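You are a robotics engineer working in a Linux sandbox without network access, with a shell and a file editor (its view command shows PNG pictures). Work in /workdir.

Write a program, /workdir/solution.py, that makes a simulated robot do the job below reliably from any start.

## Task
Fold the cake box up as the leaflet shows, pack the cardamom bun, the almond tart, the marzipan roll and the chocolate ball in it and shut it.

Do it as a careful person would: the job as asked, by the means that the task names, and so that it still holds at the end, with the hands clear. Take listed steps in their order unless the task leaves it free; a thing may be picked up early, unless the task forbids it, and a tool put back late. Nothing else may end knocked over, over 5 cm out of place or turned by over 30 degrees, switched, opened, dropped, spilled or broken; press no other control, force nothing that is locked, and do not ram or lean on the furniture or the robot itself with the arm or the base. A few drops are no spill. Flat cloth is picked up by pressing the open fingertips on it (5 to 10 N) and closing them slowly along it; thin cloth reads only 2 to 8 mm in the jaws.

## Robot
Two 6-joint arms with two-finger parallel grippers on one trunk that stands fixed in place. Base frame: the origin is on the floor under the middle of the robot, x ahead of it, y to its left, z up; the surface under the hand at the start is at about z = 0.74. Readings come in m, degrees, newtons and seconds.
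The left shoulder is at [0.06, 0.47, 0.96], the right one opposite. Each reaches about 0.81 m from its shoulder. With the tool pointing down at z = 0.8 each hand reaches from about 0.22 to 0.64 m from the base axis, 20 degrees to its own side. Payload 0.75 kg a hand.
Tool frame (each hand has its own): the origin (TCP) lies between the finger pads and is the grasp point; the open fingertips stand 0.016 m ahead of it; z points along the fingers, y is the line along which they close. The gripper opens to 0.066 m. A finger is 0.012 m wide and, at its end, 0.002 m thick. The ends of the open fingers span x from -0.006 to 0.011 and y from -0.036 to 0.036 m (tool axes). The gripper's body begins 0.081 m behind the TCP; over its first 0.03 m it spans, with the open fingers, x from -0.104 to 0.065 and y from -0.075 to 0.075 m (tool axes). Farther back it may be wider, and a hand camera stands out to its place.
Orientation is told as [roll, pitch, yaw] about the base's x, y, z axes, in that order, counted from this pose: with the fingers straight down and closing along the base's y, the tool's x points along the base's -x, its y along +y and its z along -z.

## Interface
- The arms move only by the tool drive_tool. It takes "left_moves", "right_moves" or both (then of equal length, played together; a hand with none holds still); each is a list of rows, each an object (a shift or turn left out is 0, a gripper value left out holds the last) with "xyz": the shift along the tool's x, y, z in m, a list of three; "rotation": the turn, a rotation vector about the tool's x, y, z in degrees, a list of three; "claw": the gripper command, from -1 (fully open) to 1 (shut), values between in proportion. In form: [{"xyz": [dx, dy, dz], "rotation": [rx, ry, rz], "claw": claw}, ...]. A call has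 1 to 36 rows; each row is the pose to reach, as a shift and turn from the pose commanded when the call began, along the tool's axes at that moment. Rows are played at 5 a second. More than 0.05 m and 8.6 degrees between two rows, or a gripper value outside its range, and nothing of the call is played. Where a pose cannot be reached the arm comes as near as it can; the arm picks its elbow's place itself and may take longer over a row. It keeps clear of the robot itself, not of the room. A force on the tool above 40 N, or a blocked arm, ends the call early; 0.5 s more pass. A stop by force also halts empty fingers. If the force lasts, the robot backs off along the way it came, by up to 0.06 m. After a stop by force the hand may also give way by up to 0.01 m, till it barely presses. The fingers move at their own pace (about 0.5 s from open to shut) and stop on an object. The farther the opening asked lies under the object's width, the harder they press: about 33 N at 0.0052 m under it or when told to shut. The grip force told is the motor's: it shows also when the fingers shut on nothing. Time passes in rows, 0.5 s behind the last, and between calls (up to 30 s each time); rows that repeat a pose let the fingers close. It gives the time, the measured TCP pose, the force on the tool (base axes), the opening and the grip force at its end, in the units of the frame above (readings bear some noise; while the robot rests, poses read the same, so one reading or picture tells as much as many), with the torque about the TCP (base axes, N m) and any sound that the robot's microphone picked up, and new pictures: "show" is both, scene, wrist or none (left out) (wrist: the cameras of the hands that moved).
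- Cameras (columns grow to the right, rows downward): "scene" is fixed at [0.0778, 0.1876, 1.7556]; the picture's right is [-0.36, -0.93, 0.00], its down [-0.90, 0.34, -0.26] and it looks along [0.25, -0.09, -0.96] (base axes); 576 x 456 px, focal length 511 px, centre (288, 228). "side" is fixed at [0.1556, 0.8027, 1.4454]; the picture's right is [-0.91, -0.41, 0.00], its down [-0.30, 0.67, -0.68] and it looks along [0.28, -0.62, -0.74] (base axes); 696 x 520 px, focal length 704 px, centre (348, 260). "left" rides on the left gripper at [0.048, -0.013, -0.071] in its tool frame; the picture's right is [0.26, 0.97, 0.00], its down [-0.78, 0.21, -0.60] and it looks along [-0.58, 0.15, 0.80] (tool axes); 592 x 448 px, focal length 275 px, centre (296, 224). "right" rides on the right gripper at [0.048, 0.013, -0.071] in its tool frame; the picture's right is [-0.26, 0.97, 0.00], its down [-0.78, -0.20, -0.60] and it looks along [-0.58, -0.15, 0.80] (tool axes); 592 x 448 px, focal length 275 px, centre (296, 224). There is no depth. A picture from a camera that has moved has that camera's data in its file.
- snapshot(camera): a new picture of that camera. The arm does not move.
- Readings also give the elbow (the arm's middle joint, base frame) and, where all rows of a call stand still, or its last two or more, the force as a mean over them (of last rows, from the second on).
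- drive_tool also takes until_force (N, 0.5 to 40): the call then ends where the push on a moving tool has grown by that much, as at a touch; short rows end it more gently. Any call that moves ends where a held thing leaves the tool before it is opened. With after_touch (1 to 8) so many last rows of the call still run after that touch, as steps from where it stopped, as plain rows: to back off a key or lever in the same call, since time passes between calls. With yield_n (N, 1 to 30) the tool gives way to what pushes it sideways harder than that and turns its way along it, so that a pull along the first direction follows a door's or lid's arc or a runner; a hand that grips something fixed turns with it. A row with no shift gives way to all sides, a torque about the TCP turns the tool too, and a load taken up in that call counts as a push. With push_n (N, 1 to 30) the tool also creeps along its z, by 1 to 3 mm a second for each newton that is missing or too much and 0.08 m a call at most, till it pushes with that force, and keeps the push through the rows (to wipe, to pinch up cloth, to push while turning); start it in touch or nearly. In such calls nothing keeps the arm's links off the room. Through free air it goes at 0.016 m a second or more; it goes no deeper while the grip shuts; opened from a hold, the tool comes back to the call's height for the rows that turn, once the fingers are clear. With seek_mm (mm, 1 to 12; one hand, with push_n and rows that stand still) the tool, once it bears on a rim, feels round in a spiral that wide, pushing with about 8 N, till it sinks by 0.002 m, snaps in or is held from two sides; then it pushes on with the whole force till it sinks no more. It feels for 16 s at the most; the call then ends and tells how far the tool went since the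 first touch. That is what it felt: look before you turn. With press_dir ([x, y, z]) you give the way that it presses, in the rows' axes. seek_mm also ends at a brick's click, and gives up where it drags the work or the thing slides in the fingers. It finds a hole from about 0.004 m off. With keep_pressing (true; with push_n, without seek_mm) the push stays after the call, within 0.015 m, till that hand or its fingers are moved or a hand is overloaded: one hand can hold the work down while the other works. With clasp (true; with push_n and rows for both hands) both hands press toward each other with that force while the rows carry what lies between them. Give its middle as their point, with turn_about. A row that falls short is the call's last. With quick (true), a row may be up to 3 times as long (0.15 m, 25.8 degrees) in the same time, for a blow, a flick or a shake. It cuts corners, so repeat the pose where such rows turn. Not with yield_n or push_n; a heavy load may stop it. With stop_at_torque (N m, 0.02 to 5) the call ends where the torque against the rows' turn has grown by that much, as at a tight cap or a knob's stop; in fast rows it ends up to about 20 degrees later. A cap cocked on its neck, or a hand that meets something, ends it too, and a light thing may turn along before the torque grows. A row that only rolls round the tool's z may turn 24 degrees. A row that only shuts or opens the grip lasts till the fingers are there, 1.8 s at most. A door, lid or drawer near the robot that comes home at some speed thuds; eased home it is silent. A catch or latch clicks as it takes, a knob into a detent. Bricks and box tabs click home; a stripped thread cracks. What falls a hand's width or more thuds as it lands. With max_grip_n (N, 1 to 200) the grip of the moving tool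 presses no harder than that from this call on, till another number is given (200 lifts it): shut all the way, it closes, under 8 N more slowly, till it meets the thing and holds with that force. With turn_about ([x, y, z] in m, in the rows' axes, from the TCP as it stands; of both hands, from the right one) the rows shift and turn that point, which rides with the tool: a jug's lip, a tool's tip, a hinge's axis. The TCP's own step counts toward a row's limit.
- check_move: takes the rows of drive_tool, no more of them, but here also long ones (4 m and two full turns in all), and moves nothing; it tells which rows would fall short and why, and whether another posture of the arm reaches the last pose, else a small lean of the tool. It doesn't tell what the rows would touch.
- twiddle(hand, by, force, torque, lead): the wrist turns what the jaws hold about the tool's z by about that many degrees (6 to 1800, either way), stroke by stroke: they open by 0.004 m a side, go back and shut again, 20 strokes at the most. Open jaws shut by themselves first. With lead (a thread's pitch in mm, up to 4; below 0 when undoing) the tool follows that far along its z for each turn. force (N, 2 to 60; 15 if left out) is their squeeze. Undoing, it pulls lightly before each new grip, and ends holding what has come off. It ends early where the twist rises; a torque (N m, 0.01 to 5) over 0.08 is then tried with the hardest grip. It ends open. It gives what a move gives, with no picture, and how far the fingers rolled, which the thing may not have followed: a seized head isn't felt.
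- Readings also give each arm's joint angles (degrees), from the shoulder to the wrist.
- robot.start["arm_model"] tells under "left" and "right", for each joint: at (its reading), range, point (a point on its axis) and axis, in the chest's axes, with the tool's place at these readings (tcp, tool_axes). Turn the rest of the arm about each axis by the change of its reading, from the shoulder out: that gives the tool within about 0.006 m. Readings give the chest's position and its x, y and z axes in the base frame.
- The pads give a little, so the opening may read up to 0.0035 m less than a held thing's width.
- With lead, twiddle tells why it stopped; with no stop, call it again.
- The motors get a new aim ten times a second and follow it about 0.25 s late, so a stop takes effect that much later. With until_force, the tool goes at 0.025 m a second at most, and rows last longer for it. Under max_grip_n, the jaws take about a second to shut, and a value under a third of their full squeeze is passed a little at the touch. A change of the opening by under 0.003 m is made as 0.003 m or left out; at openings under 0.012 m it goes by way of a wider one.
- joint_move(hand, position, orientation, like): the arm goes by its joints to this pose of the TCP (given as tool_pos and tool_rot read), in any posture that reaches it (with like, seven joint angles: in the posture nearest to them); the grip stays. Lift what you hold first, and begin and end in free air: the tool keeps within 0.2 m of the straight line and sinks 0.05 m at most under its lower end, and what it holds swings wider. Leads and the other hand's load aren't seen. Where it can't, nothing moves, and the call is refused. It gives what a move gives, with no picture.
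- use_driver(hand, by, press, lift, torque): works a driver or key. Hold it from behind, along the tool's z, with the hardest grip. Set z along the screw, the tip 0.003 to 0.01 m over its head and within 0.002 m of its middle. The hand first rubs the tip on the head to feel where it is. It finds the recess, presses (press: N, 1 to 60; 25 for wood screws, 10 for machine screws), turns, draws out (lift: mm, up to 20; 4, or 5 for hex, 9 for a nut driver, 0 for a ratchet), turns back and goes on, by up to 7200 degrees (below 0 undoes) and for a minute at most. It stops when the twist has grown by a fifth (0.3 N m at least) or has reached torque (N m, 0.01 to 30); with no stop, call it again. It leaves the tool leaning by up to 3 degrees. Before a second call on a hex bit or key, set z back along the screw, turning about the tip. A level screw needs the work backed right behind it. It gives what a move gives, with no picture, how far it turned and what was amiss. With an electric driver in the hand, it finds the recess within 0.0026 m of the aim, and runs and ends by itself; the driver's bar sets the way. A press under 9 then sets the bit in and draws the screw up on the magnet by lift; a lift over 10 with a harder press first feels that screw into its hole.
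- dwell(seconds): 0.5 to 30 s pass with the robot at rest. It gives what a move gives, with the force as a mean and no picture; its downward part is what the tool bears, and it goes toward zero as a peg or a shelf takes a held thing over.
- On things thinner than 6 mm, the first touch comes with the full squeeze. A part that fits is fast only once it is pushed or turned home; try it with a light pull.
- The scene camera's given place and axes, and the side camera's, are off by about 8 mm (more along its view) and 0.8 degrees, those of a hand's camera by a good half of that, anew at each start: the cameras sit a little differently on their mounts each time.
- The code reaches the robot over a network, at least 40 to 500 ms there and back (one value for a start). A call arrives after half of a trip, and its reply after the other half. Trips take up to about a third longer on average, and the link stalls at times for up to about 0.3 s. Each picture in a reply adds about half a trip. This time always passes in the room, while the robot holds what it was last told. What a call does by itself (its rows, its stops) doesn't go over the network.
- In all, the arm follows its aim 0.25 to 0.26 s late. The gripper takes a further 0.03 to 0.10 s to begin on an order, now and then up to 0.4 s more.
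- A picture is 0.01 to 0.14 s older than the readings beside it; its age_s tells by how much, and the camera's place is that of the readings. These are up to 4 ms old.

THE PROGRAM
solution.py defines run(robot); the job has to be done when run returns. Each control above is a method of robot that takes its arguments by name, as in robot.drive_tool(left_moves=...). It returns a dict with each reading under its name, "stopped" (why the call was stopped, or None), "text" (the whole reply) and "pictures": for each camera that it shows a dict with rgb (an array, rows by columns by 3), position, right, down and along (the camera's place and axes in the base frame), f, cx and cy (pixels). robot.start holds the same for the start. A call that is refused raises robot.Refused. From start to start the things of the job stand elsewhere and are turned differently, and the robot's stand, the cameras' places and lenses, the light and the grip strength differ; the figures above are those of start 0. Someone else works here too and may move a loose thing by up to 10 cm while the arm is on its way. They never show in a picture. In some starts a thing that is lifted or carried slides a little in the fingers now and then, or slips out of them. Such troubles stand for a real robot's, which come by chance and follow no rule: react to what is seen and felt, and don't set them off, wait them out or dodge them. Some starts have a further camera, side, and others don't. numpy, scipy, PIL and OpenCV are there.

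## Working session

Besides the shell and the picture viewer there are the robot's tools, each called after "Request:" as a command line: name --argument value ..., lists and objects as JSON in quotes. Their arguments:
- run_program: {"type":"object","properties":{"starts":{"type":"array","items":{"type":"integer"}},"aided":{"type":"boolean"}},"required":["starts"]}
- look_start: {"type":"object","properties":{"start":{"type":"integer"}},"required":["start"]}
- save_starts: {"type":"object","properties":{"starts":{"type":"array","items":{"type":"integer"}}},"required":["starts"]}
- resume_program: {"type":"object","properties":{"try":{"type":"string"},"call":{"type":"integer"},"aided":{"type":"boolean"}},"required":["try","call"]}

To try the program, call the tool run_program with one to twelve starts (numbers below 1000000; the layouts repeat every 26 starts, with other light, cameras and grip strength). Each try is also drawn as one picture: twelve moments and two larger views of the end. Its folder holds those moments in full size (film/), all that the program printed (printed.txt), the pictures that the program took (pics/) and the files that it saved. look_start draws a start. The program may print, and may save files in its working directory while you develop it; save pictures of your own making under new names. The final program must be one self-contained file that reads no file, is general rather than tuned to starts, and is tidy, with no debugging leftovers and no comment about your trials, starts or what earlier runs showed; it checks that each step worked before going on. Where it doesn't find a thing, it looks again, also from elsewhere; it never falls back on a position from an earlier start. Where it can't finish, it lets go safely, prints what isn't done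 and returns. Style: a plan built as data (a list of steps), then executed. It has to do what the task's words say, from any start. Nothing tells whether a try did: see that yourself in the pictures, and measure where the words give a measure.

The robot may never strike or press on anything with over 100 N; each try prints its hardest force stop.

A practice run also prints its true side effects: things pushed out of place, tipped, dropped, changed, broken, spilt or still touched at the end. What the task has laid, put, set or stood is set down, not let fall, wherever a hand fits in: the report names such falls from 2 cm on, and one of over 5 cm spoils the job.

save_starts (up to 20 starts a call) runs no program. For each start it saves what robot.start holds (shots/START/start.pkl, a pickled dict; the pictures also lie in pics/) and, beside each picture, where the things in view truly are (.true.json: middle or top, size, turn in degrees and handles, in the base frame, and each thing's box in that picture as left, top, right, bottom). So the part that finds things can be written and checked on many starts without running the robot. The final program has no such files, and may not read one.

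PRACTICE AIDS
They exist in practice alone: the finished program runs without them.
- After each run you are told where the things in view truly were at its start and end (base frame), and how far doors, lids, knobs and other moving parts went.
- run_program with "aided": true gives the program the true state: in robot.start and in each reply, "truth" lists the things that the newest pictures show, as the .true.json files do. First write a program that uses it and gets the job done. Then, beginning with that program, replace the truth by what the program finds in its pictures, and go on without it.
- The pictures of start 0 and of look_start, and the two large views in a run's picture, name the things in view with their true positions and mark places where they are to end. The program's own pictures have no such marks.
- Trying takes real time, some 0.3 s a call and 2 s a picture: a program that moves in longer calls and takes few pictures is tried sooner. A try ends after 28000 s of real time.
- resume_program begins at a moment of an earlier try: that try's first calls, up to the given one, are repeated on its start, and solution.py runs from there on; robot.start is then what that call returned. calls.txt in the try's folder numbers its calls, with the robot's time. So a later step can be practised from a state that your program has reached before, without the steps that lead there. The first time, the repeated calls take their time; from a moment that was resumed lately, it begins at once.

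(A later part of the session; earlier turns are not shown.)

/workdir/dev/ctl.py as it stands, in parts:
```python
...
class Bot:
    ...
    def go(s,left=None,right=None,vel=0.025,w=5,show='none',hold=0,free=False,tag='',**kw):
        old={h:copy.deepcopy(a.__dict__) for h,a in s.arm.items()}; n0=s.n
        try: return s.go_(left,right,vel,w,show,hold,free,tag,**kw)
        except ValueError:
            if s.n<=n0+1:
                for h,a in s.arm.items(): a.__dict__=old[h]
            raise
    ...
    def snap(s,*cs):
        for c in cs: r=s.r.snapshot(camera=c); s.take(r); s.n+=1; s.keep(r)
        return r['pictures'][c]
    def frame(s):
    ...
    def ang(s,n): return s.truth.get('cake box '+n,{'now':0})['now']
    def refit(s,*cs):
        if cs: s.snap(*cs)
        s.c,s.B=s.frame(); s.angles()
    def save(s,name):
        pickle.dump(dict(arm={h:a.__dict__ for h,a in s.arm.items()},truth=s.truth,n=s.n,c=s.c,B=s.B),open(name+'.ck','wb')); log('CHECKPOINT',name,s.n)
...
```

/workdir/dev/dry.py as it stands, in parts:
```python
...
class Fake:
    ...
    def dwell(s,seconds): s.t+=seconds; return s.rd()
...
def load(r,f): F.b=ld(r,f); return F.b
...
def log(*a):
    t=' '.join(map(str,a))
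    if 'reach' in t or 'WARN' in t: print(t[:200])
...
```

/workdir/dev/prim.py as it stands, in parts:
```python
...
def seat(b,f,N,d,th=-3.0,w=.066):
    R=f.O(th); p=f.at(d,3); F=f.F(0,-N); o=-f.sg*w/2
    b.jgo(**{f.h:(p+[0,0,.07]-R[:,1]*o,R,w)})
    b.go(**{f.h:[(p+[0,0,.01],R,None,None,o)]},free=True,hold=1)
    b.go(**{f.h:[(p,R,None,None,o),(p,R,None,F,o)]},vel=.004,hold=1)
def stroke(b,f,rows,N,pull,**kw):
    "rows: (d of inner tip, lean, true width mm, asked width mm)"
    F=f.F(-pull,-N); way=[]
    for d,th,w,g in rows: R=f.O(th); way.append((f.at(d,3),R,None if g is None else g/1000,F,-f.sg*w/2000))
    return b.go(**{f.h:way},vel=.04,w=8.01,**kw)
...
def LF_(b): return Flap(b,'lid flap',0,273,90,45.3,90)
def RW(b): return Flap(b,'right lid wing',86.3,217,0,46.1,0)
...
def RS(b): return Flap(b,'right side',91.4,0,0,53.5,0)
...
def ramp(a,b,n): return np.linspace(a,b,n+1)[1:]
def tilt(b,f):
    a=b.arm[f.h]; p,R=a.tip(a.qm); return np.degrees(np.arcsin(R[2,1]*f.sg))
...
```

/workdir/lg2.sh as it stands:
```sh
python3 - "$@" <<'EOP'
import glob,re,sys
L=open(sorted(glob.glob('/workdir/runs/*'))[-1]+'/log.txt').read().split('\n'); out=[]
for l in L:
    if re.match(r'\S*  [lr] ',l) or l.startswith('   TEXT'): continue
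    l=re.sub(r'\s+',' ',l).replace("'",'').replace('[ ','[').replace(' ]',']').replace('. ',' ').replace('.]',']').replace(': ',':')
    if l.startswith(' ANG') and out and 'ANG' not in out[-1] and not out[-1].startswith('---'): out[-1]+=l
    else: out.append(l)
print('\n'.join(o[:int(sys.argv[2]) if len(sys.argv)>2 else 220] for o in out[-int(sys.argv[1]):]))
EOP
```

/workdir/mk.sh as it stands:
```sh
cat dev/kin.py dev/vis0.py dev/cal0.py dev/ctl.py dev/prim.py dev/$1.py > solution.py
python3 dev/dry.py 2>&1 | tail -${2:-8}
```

Request:
resume_program --try "021_start19" --call 33 --aided true

```text
start 19: the program ran to its end; ended at 245 s after 88 calls; force stops 0; side effects: none; picture: runs/030_start19/film.png
truly, at the start (base frame, m): cake box middle [0.314, 0.13, 0.741], turned -5.0 degrees; cardamom bun middle [0.374, -0.297, 0.757], turned 47.0 degrees; cake box inside top [0.314, 0.132, 0.743], turned -5.0 degrees; almond tart middle [0.364, -0.173, 0.757], turned 131.0 degrees; marzipan roll middle [0.304, -0.236, 0.756], turned 142.0 degrees; chocolate ball middle [0.433, -0.238, 0.759], turned 47.0 degrees; cake box front wall middle [0.305, 0.027, 0.741], turned to -0.0 degrees (shut 90.0, open 0.0); cake box wall top middle [0.303, -0.002, 0.741], turned to -0.0 degrees (shut 90.0, open 0.0); cake box right front ear middle [0.423, 0.018, 0.741], turned to -0.0 degrees (shut 90.0, open 0.0); cake box right side middle [0.432, 0.12, 0.741], turned to -0.0 degrees (shut 90.0, open 0.0); cake box inner wall middle [0.3, -0.032, 0.741], turned to -0.0 degrees (shut 90.0, open 0.0); cake box left front ear middle [0.188, 0.038, 0.741], turned to -0.0 degrees (shut 90.0, open 0.0); cake box back wall middle [0.323, 0.233,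 0.741], turned to -0.0 degrees (shut 90.0, open 0.0); cake box left side middle [0.196, 0.14, 0.741], turned to -0.0 degrees (shut 90.0, open 0.0); cake box right back ear middle [0.44, 0.223, 0.741], turned to 0.0 degrees (shut 90.0, open 0.0); cake tray middle [0.367, -0.235, 0.745], turned 47.0 degrees
truly, at the end (base frame, m): cake box middle [0.386, 0.136, 0.742], turned 1.0 degrees; cardamom bun middle [0.374, -0.297, 0.757], turned 47.0 degrees; cake box inside top [0.386, 0.138, 0.743], turned 1.0 degrees; almond tart middle [0.364, -0.173, 0.757], turned 131.0 degrees; marzipan roll middle [0.304, -0.236, 0.756], turned 142.0 degrees; chocolate ball middle [0.433, -0.238, 0.759], turned 47.0 degrees; cake box lid flap middle [0.381, 0.431, 0.742], turned to 2.3 degrees (shut 90.0, open 0.0); cake box lid middle [0.383, 0.337, 0.742], turned to -0.0 degrees (shut 90.0, open 0.0); cake box right lid wing middle [0.49, 0.343, 0.743], turned to 3.3 degrees (shut 90.0, open 0.0); cake box left lid wing middle [0.275, 0.339, 0.742], turned to 0.1 degrees (shut 90.0, open 0.0); cake box back wall middle [0.384, 0.239, 0.742], turned to -0.0 degrees (shut 90.0, open 0.0); cake box right back ear middle [0.502, 0.241, 0.742], turned to 0.1 degrees (shut 90.0, open 0.0); cake tray middle [0.367, -0.235, 0.745], turned 47.0 degrees; cake box left back ear middle [0.266, 0.236, 0.742], turned to 0.0 degrees (shut 90.0, open 0.0); cake box right side middle [0.504, 0.138, 0.742], turned to 0.0 degrees (shut 90.0, open 0.0); cake box left side middle [0.268, 0.134, 0.742], turned to 0.0 degrees (shut 90.0, open 0.0)
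truly, parts that move: cake box front wall turns from 90 (shut) to 0 (open) degrees: -0 at the start, -0 to -0 on the way, 0 at the end; cake box wall top turns from 90 (shut) to 0 (open) degrees: -0 at the start, -0 to -0 on the way, -0 at the end; cake box right front ear turns from 90 (shut) to 0 (open) degrees: -0 at the start, -0 to -0 on the way, 0 at the end; cake box right side turns from 90 (shut) to 0 (open) degrees: -0 at the start, -0 to 1.7 on the way, 0 at the end; cake box inner wall turns from 90 (shut) to 0 (open) degrees: -0 at the start, -0 to -0 on the way, -0 at the end; cake box left front ear turns from 90 (shut) to 0 (open) degrees: -0 at the start, -0 to -0 on the way, -0 at the end; cake box back wall turns from 90 (shut) to 0 (open) degrees: -0 at the start, -0 to -0 on the way, -0 at the end; cake box left side turns from 90 (shut) to 0 (open) degrees: -0 at the start, -0 to -0 on the way, 0 at the end
```

```bash
cd /workdir; ./lg2.sh 90
```

```text
 ANG {} [384 138] 0.9 
--- right lid wing
level 0 -1.8 -2.0
42 touch t-2.0 l 95.0 [77.8 215.1 2.3] e [-1.3 -2 -0.8] [-0.5 0.1 -0.1] F [10 -1 11] w 0.0534 7.1
44 lean l 99.1 [77 213.4 3.6] e [-2.6 -2.8 -1] [-1.8 1.6 0.8] F [3 1 21] w 0.0505 0.0 ANG {} [384 138] 1.2 
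 ANG {} [384 139] 1.3 
48 touch t-2.5 l 109.9 [76.8 214.2 2.1] e [-2.1 -3.1 -1.1] [-0.4 0.3 -0.6] F [7 -2 13] w 0.054 5.9
50 lean l 114.0 [76.5 212.6 3.7] e [-3.8 -3.5 -1.4] [-1.8 1.3 0.9] F [-1 1 23] w 0.0496 0.1 ANG {rlw:1.5} [385 139] 1.3 
 ANG {rlw:1.5} [385 140] 1.6 
54 touch t-2.3 l 124.8 [76.1 214.2 2] e [-2.4 -3 -1.3] [-0.4 0.4 -0.5] F [9 -2 12] w 0.0548 7.3
56 lean l 128.9 [76 212.9 3.5] e [-3.7 -3.2 -1] [-1.7 1.3 0.9] F [2 1 23] w 0.0519 0.1 ANG {rlw:3.3} [387 141] 1.7 
 ANG {rlw:3.3} [386 142] 1.8 
 ANG {rlw:3.3} [388 142] 1.5 
CHECKPOINT RW 63
--- right side
level 0 -1.6 -1.3
71 touch t-1.3 l 150.5 [83.5 -1.1 2.2] e [-0.4 -1.6 -0.5] [0.5 -0.6 -0.9] F [15 -12 8] w 0.0615 4.8
73 lean l 154.4 [81.2 -1.5 4.1] e [-3.7 0.5 -1.1] [-2.8 1.8 2.8] F [3 -6 17] w 0.0574 0.1 ANG {rlw:3.3} [388 143] 1.6 
 ANG {rlw:3.3} [386 145] 0.7 
77 touch t-1.6 l 164.8 [81.2 -0.9 2.5] e [-2.4 -1.5 -0.4] [0.4 -0.3 -1.1] F [13 -11 9] w 0.0622 7.5
79 lean l 168.7 [80.2 -1.8 4.2] e [-4.5 0.2 -0.5] [-2.8 1.6 2.6] F [4 -0 18] w 0.0592 0.1 ANG {rlw:3.3} [387 145] 0.8 
 ANG {rlw:3.3} [387 146] 0.5 
83 touch t-1.4 l 179.1 [81.9 -1.4 2.3] e [-1.7 -2 -0.5] [0.3 -0.4 -1.1] F [14 -13 7] w 0.0621 7.1
85 lean l 182.9 [80.3 -1.9 4] e [-4.2 0.1 -0.8] [-2.7 1.9 2.8] F [3 -4 17] w 0.0594 0.0 ANG {rlw:3.3} [388 146] 1.0 
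 ANG {rlw:3.3} [386 147] 0.3 
 ANG {rlw:3.3} [390 146] 1.0 
CHECKPOINT RS 92
--- lid flap
level 0 -1.9 -2.0
100 touch t-2.0 l 205.3 [-1.5 265.4 2.1] e [-1.1 -0.5 -1] [-0.2 0.1 -0.8] F [-3 3 17] w 0.0525 7.1
102 lean l 209.2 [-1 264 3.2] e [-1.6 -2.7 -2.4] [-2.5 -0 2] F [-6 13 25] w 0.0475 0.0 ANG {lf:1.8, rlw:3.3} [390 146] 1.0 
 ANG {lf:2.1, rlw:3.3} [388 146] 0.7 
106 touch t-1.7 l 219.6 [-2.3 269.5 2.4] e [-1.8 1.5 -0.4] [0.2 0.1 -1.2] F [3 2 3] w 0.0484 4.3
108 lean l 223.5 [-1.7 264.1 3.2] e [-2.3 -2.8 -2.5] [-2.4 -0.4 2.1] F [-7 11 24] w 0.043 0.1 ANG {lf:4.5, rlw:3.3} [391 142] 1.6 
 ANG {lf:4.5, rlw:3.3} [389 140] 1.1 
112 touch t-1.8 l 233.9 [-2.8 269.8 2.3] e [-2.2 -0.6 -0.5] [0.2 -0 -1.5] F [4 -1 3] w 0.0433 4.6
114 lean l 237.8 [0.1 264 3] e [-0.7 -3 -2.6] [-2.6 -0.9 2.5] F [-5 13 24] w 0.0381 0.0 ANG {lf:1.8, rlw:3.3} [391 136] 1.5 
 ANG {lf:2.3, rlw:3.3} [386 135] 1.2 
 ANG {lf:2.3, rlw:3.3} [386 136] 1.1 
CHECKPOINT LF_ 121
```

```bash
cd /workdir; cat > dev/e20.py <<'EOF'
def run(robot):
    b=load(robot,'021_start19/dragged'); b.refit('scene'); A=b.arm['left']
    for F,mode,N in ((RS,'lim',14),(RW,'pos',14),(LF_,'lim',14)):
        f=F(b); log('---',f.name,mode); L=f.L; d=-5; w=min(66,L+12); a0=-1.9
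        seat(b,f,N,d,a0,w/1000); w1=L-d
        stroke(b,f,[(d,a0,w,0),(d,a0,(w+w1)/2,0),(d,a0,w1,0)],N,0,hold=5,tag=f'touch t{tilt(b,f):.1f}',max_grip_n=7); w=A.w*1000; g=None; kw={}
        if mode=='pos':
            stroke(b,f,[(d,a0,w,w-1.5)],N,0,hold=2,tag='pos'); stroke(b,f,[(d,a0,w,None)],N,0,hold=1,tag='200',max_grip_n=200)
        ap=a0
        for a in (1,4,8,14,20,28,36,44):
            stroke(b,f,[(d,x,A.w*1000,None) for x in ramp(ap,a,2)],N,0,hold=1,tag=f'lean{a} t',show='wrist'); log('  ANG',round(tilt(b,f),1),b.ang(f.name),np.round(b.B.T@(b.frame()[0]-b.c)*1000,1)[:2]); ap=a
        w=min(66,A.w*1000+6); stroke(b,f,[(d,a,w,w) for a in ramp(ap,3,6)],N*.5,0,hold=1)
        stroke(b,f,[(d,3,w,w)],0,0); p,R=A.des; b.go(left=[(p+[0,0,.075],R)],hold=1); b.refit('scene')
EOF
./mk.sh e20
```

```text
dry ok 82 s
```

Request:
resume_program --try "021_start19" --call 33 --aided true

```text
start 19: the program ran to its end; ended at 193 s after 98 calls; force stops 1, the hardest at 40 N; side effects: none; picture: runs/031_start19/film.png
truly, at the start (base frame, m): cake box middle [0.314, 0.13, 0.741], turned -5.0 degrees; cardamom bun middle [0.374, -0.297, 0.757], turned 47.0 degrees; cake box inside top [0.314, 0.132, 0.743], turned -5.0 degrees; almond tart middle [0.364, -0.173, 0.757], turned 131.0 degrees; marzipan roll middle [0.304, -0.236, 0.756], turned 142.0 degrees; chocolate ball middle [0.433, -0.238, 0.759], turned 47.0 degrees; cake box front wall middle [0.305, 0.027, 0.741], turned to -0.0 degrees (shut 90.0, open 0.0); cake box wall top middle [0.303, -0.002, 0.741], turned to -0.0 degrees (shut 90.0, open 0.0); cake box right front ear middle [0.423, 0.018, 0.741], turned to -0.0 degrees (shut 90.0, open 0.0); cake box right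 side middle [0.432, 0.12, 0.741], turned to -0.0 degrees (shut 90.0, open 0.0); cake box inner wall middle [0.3, -0.032, 0.741], turned to -0.0 degrees (shut 90.0, open 0.0); cake box left front ear middle [0.188, 0.038, 0.741], turned to -0.0 degrees (shut 90.0, open 0.0); cake box back wall middle [0.323, 0.233, 0.741], turned to -0.0 degrees (shut 90.0, open 0.0); cake box left side middle [0.196, 0.14, 0.741], turned to -0.0 degrees (shut 90.0, open 0.0); cake box right back ear middle [0.44, 0.223, 0.741], turned to 0.0 degrees (shut 90.0, open 0.0); cake tray middle [0.367, -0.235, 0.745], turned 47.0 degrees
truly, at the end (base frame, m): cake box middle [0.374, 0.133, 0.742], turned 2.0 degrees; cardamom bun middle [0.374, -0.297, 0.757], turned 47.0 degrees; cake box inside top [0.374, 0.135, 0.743], turned 2.0 degrees; almond tart middle [0.364, -0.173, 0.757], turned 131.0 degrees; marzipan roll middle [0.304, -0.236, 0.756], turned 142.0 degrees; chocolate ball middle [0.433, -0.238, 0.759], turned 47.0 degrees; cake box lid flap middle [0.362, 0.427, 0.744], turned to 5.6 degrees (shut 90.0, open 0.0); cake box lid middle [0.366, 0.334, 0.742], turned to 0.0 degrees (shut 90.0, open 0.0); cake box right lid wing middle [0.473, 0.342, 0.742], turned to 1.2 degrees (shut 90.0, open 0.0); cake box left lid wing middle [0.258, 0.333, 0.742], turned to 0.1 degrees (shut 90.0, open 0.0); cake box back wall middle [0.37, 0.236, 0.742], turned to -0.0 degrees (shut 90.0, open 0.0); cake box right back ear middle [0.488, 0.24, 0.742], turned to 0.1 degrees (shut 90.0, open 0.0); cake box left back ear middle [0.252, 0.23, 0.742], turned to 0.0 degrees (shut 90.0, open 0.0); cake tray middle [0.367, -0.235, 0.745], turned 47.0 degrees; cake box right side middle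 [0.492, 0.138, 0.742], turned to 0.0 degrees (shut 90.0, open 0.0); cake box left side middle [0.256, 0.128, 0.742], turned to 0.0 degrees (shut 90.0, open 0.0)
truly, parts that move: cake box front wall turns from 90 (shut) to 0 (open) degrees: -0 at the start, -0 to -0 on the way, 0 at the end; cake box wall top turns from 90 (shut) to 0 (open) degrees: -0 at the start, -0 to -0 on the way, 0 at the end; cake box right front ear turns from 90 (shut) to 0 (open) degrees: -0 at the start, -0 to -0 on the way, 0 at the end; cake box right side turns from 90 (shut) to 0 (open) degrees: -0 at the start, -0 to 6.9 on the way, 0 at the end; cake box inner wall turns from 90 (shut) to 0 (open) degrees: -0 at the start, -0 to -0 on the way, 0 at the end; cake box left front ear turns from 90 (shut) to 0 (open) degrees: -0 at the start, -0 to -0 on the way, -0 at the end; cake box back wall turns from 90 (shut) to 0 (open) degrees: -0 at the start, -0 to -0 on the way, -0 at the end; cake box left side turns from 90 (shut) to 0 (open) degrees: -0 at the start, -0 to -0 on the way, 0 at the end
```

```bash
cd /workdir; ./lg2.sh 90
```

```text
 ANG {} [384 138] 0.9 
--- right side lim
42 touch t-1.5 l 95.2 [86.8 -0.3 2.6] e [0.5 -0.6 -0.1] [0.2 -0.7 -0.7] F [16 -12 7] w 0.0587 6.1
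44 lean1 t l 96.9 [87 -0.4 2.4] e [0.4 -0.8 -0.4] [0.4 -0.4 -0.7] F [16 -13 7] w 0.0585 5.6 ANG 1.4 3.7 [1.5 0.1]
46 lean4 t l 98.7 [86.8 -0.3 2.3] e [0.3 -0.6 -0.5] [0 -0.3 -0.6] F [16 -13 6] w 0.0583 5.1 ANG 4.3 6.9 [1.4 0]
48 lean8 t l 101.0 [88.3 0.2 2.4] e [-5.5 0.2 -1.8] [-0 0.5 0.1] F [6 -6 3] w 0.0433 0.9 ANG 7.5 0.0 [2.3 -0.2]
50 lean14 t l 102.8 [93.6 1.4 2.6] e [-6.8 1.6 -4] [-0.4 1.3 1] F [8 -7 6] w 0.0144 0.6 ANG 12.7 0.0 [1.4 -0.1]
52 lean20 t l 104.6 [87.4 2.8 2.6] e [-5.7 2.8 -2.9] [-0.9 1.9 1.9] F [14 -11 5] w 0.0 1.3 ANG 18.1 0.0 [-5.1 0]
54 lean28 t l 106.4 [81.7 3.1 2.5] e [-4.7 3.1 -0.5] [-1.8 1.9 3] F [12 -9 6] w 0.0 1.6 ANG 26.0 0.0 [-10.6 1.3]
56 lean36 t l 108.2 [81.7 2.9 2.5] e [-4.7 2.9 -0.5] [-2.5 2.2 3.2] F [9 -7 10] w 0.0 1.1 ANG 33.7 0.0 [-10.7 1.2]
58 lean44 t l 110.0 [81.5 2.7 2.8] e [-4.9 2.7 -0.2] [-2.5 2.4 3] F [7 -3 20] w 0.0 1.1 ANG 41.5 0.0 [-10.7 1.2]
 ANG {} [373 138] 1.7 
--- right lid wing pos
73 touch t-2.2 l 130.2 [78.1 216 2] e [-2.5 -1 -1] [-0.3 -0.1 -0.1] F [8 -0 9] w 0.0526 7.4
75 pos l 131.9 [80.1 216.1 2.4] e [-2.3 -0.9 -0.4] [-0.3 -0.2 0] F [-11 4 4] w 0.0503 1.0
77 200 l 133.3 [80.5 215.8 2.4] e [-2 -1.1 -0.4] [-0.3 -0.2 0] F [-9 4 5] w 0.0501 0.4
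79 lean1 t l 135.0 [81.1 215.6 2.3] e [-0.5 -1.4 -0.6] [-0.3 -0.2 0] F [15 -4 2] w 0.0496 0.0 ANG 1.2 1.2 [-0 -0.7]
81 lean4 t l 136.8 [80.6 215.5 2.3] e [-0.9 -1.5 -0.7] [-0.4 0.1 0.1] F [14 -4 2] w 0.0493 0.1 ANG 3.9 1.2 [-0.3 -0.7]
83 lean8 t l 139.1 [78.1 215.5 2.7] e [-2 -1.4 -0.2] [-0.5 -0 0.2] F [14 -3 2] w 0.0516 0.0 ANG 8.0 1.2 [-1.5 -1]
85 lean14 t l 140.9 [78.2 215.4 2.8] e [-3 -1.3 -0.4] [-0.5 0.5 0.4] F [13 -3 3] w 0.0516 0.1 ANG 13.5 1.2 [-1.5 -1]
87 lean20 t l 142.7 [77.3 215.2 3] e [-4 -1.4 -0.3] [-0.8 0.6 0.7] F [14 -5 2] w 0.0514 0.0 ANG 19.4 1.2 [-1.5 -1]
89 lean28 t l 144.5 [77.5 215.1 3.2] e [-3.7 -1.3 0.1] [-1 0.3 0.8] F [7 -2 2] w 0.0516 0.1 ANG 27.7 1.2 [-1.5 -1]
91 lean36 t l 146.4 [76.7 213.8 3.8] e [-4.6 -2.4 0.2] [-1.9 1.1 1] F [9 2 7] w 0.051 0.0 ANG 34.9 1.2 [-2.3 -1.7]
93 lean44 t l 148.2 [76.5 213.5 3.5] e [-4.7 -2.7 -0.4] [-1.6 1.7 0.7] F [4 2 24] w 0.0501 0.0 ANG 42.3 1.2 [-2.2 -1.8]
 ANG {} [372 137] 2.1 
--- lid flap lim
108 touch t-2.0 l 170.8 [-1.9 267.2 2.1] e [-1.5 -0.6 -0.8] [0.1 -0.1 -0.9] F [-5 3 19] w 0.0507 5.6
110 lean1 t l 172.4 [-1.7 267.4 2.3] e [-1.4 -0.7 -0.6] [0.2 0.1 -0.9] F [-6 2 18] w 0.0505 5.0 ANG 1.2 4.1 [-0 0.3]
112 lean4 t l 174.2 [-1.8 267.4 2.3] e [-1.5 -0.6 -0.7] [0 0.2 -0.9] F [-6 3 21] w 0.0504 4.5 ANG 4.0 7.3 [-0 0.3]
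114 lean8 t l 176.6 [-1.7 267.2 2.4] e [-1.4 -0.9 -0.6] [-0.1 0.2 -0.8] F [-10 5 18] w 0.0501 7.8 ANG 7.9 11.8 [-0 0.3]
116 lean14 t l 178.3 [-1.7 267 2.7] e [-1.4 -1.1 -0.5] [-0.5 0.3 -0.7] F [-9 7 18] w 0.0498 7.0 ANG 13.5 18.2 [0.2 0.3]
118 lean20 t l 180.1 [-1.8 266.9 2.9] e [-1.7 -1.3 -0.4] [-0.6 0.1 -0.3] F [-10 9 20] w 0.0493 5.6 ANG 19.4 24.5 [0.2 0.3]
120 lean28 t l 182.4 [-2.5 269.8 3.5] e [-2.8 -8.1 -5.3] [-1.9 -0.3 1.5] F [-5 3 8] w 0.0264 0.0 ANG 26.1 6.8 [-0.1 2.6]
122 lean36 t l 184.2 [-5 272.4 3] e [-5 -6.3 -7.8] [-2.3 -0.2 2.3] F [-6 9 10] w 0.0 19.5 ANG 33.7 6.8 [0.1 1.3]
STOP stopped in row 3 (left hand):the force on the tool passed its limit at 40 N (the readings are from after the stop); the commanded pose is now the measured one
124 lean44 t l 186.4 [-3.9 268.8 2.6] e [0 0 0] [0 0 0] F [-2 1 4] w 0.0 19.5 ANG 42.4 6.8 [2.1 -2.2]
 ANG {lf:5.6} [374 133] 2.4 
```

```bash
cd /workdir; cat > dev/crop.py <<'EOF'
import sys,os
from PIL import Image, ImageDraw
x0,y0,x1,y1,k,cols=map(int,sys.argv[1:7]); F=sys.argv[7:]; W,H=(x1-x0)*k,(y1-y0)*k
M=Image.new('RGB',(W*cols,H*((len(F)+cols-1)//cols)))
for i,f in enumerate(F):
    im=Image.open(f).convert('RGB').crop((x0,y0,x1,y1)).resize((W,H),Image.BICUBIC); ImageDraw.Draw(im).text((3,3),os.path.basename(f),fill=(255,0,0)); M.paste(im,((i%cols)*W,(i//cols)*H))
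M.save('/workdir/v/a.png')
EOF
R=runs/031_start19/pics; python3 dev/crop.py 200 120 440 260 2 3 $(ls $R/*left.png | tail -24 | sed -n '1p;2p;3p;9p;10p;12p;18p;21p;22p')
```

```text
(no output)
```

View /workdir/v/a.png

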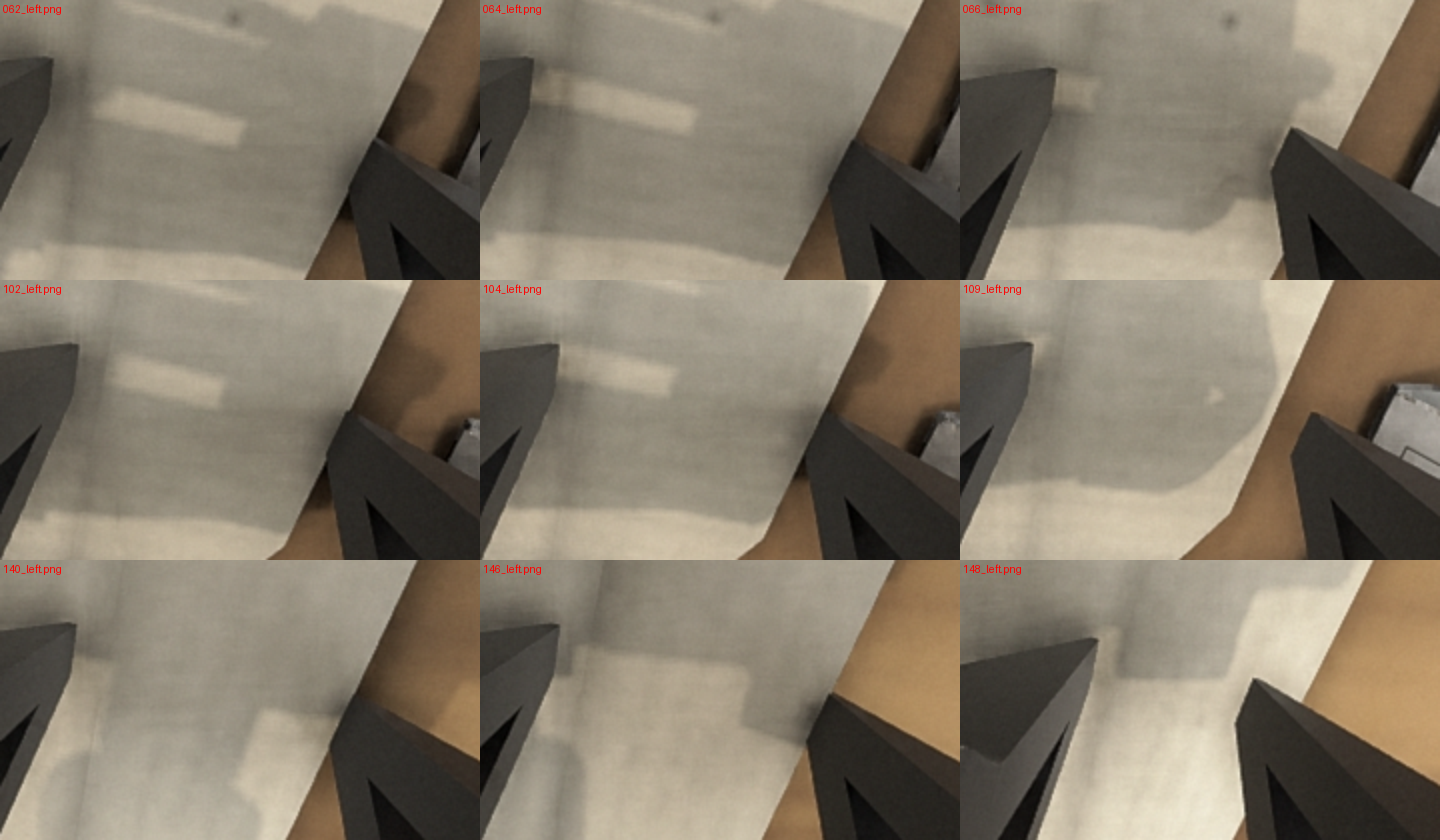

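```bash
cd /workdir
cat >> dev/prim.py <<'EOF'
def level(b,f,N,d,w,drop):
    want=-np.degrees(drop/(f.L-d)); a0=want; seat(b,f,N,d,a0,w/1000)
    for i in range(4):
        e=want-tilt(b,f)
        if abs(e)<.3: break
        a0+=np.clip(e*1.2,-1.5,1.5); stroke(b,f,[(d,a0,w,None)],N,0,hold=1)
    return a0
EOF
cat > dev/e21.py <<'EOF'
def run(robot):
    b=load(robot,'021_start19/dragged'); b.refit('scene'); A=b.arm['left']
    for N,G,d,drop,n in ((18,0,-5,2.2,0),(14,7,-5,2.4,2),(14,5,-5,2.4,2),(14,3.5,-5,2.4,2),(14,7,2,2.4,2),(14,5,2,2.4,2),(14,3.5,2,2.4,2),(14,5,-1,1.6,2),(14,5,-1,3,2),(8,5,-1,2.4,2),(14,5,-1,2.4,6),(14,9,-1,2.4,2)):
        f=RS(b); f.H[1]=20; L=f.L; w=min(66,L-d+6); w1=L-d
        a0=level(b,f,N,d,w,drop); t0=tilt(b,f); lg=log; globals()['log']=lambda *a:None
        stroke(b,f,[(d,a0,w,0),(d,a0,(w+w1)/2,0),(d,a0,w1,0)],N,0,hold=6,max_grip_n=G or 5); w=A.w*1000; o=[f'{w:.1f}/{A.gf}',f't{t0:.1f}>{tilt(b,f):.1f}']
        if not G:
            for g in (7,9,11,13,16): stroke(b,f,[(d,a0,w,0)],N,0,hold=2,max_grip_n=g,show='wrist'); o.append(f'{A.w*1000:.1f}/{A.gf}')
        else:
            stroke(b,f,[(d,a,w,None) for a in ramp(a0,11,n)],N,0,hold=1,show='wrist'); o+=[f'{A.w*1000:.1f}/{A.gf}',b.ang(f.name)]
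            b.dwell(1.5); b.snap('left'); o+=[f'{A.w*1000:.1f}/{A.gf}',b.ang(f.name)]
        w=max(A.w*1000,20)+6; stroke(b,f,[(d,4,w,w),(d,2,w,w)],0,0,hold=1,max_grip_n=30); p,R=A.des; b.go(left=[(p+[0,0,.05],R)]); b.refit('scene')
        globals()['log']=lg; log('---',N,G,d,drop,n,*o,np.round(b.c[:2]*1000),b.ang(f.name))
EOF
./mk.sh e21
```

```text
dry ok 171 s
```

```bash
cd /workdir; ls; ls dev
```

```text
dev
geo.py
lg.sh
lg2.sh
mk.sh
pics
rect.py
runs
shots
solution.py
start0
v
a1.py
a2.py
a3.py
a4.py
a5.py
a6.py
cal0.py
crop.py
ctl.py
dry.py
e1.py
e10.py
e11.py
e12.py
e13.py
e14.py
e15.py
e16.py
e17.py
e18.py
e19.py
e2.py
e20.py
e21.py
e3.py
e4.py
e5.py
e6.py
e7.py
e8.py
e9.py
kin.py
lib0.py
mont.py
prim.py
t1.py
t2.py
t3.py
vis0.py
```

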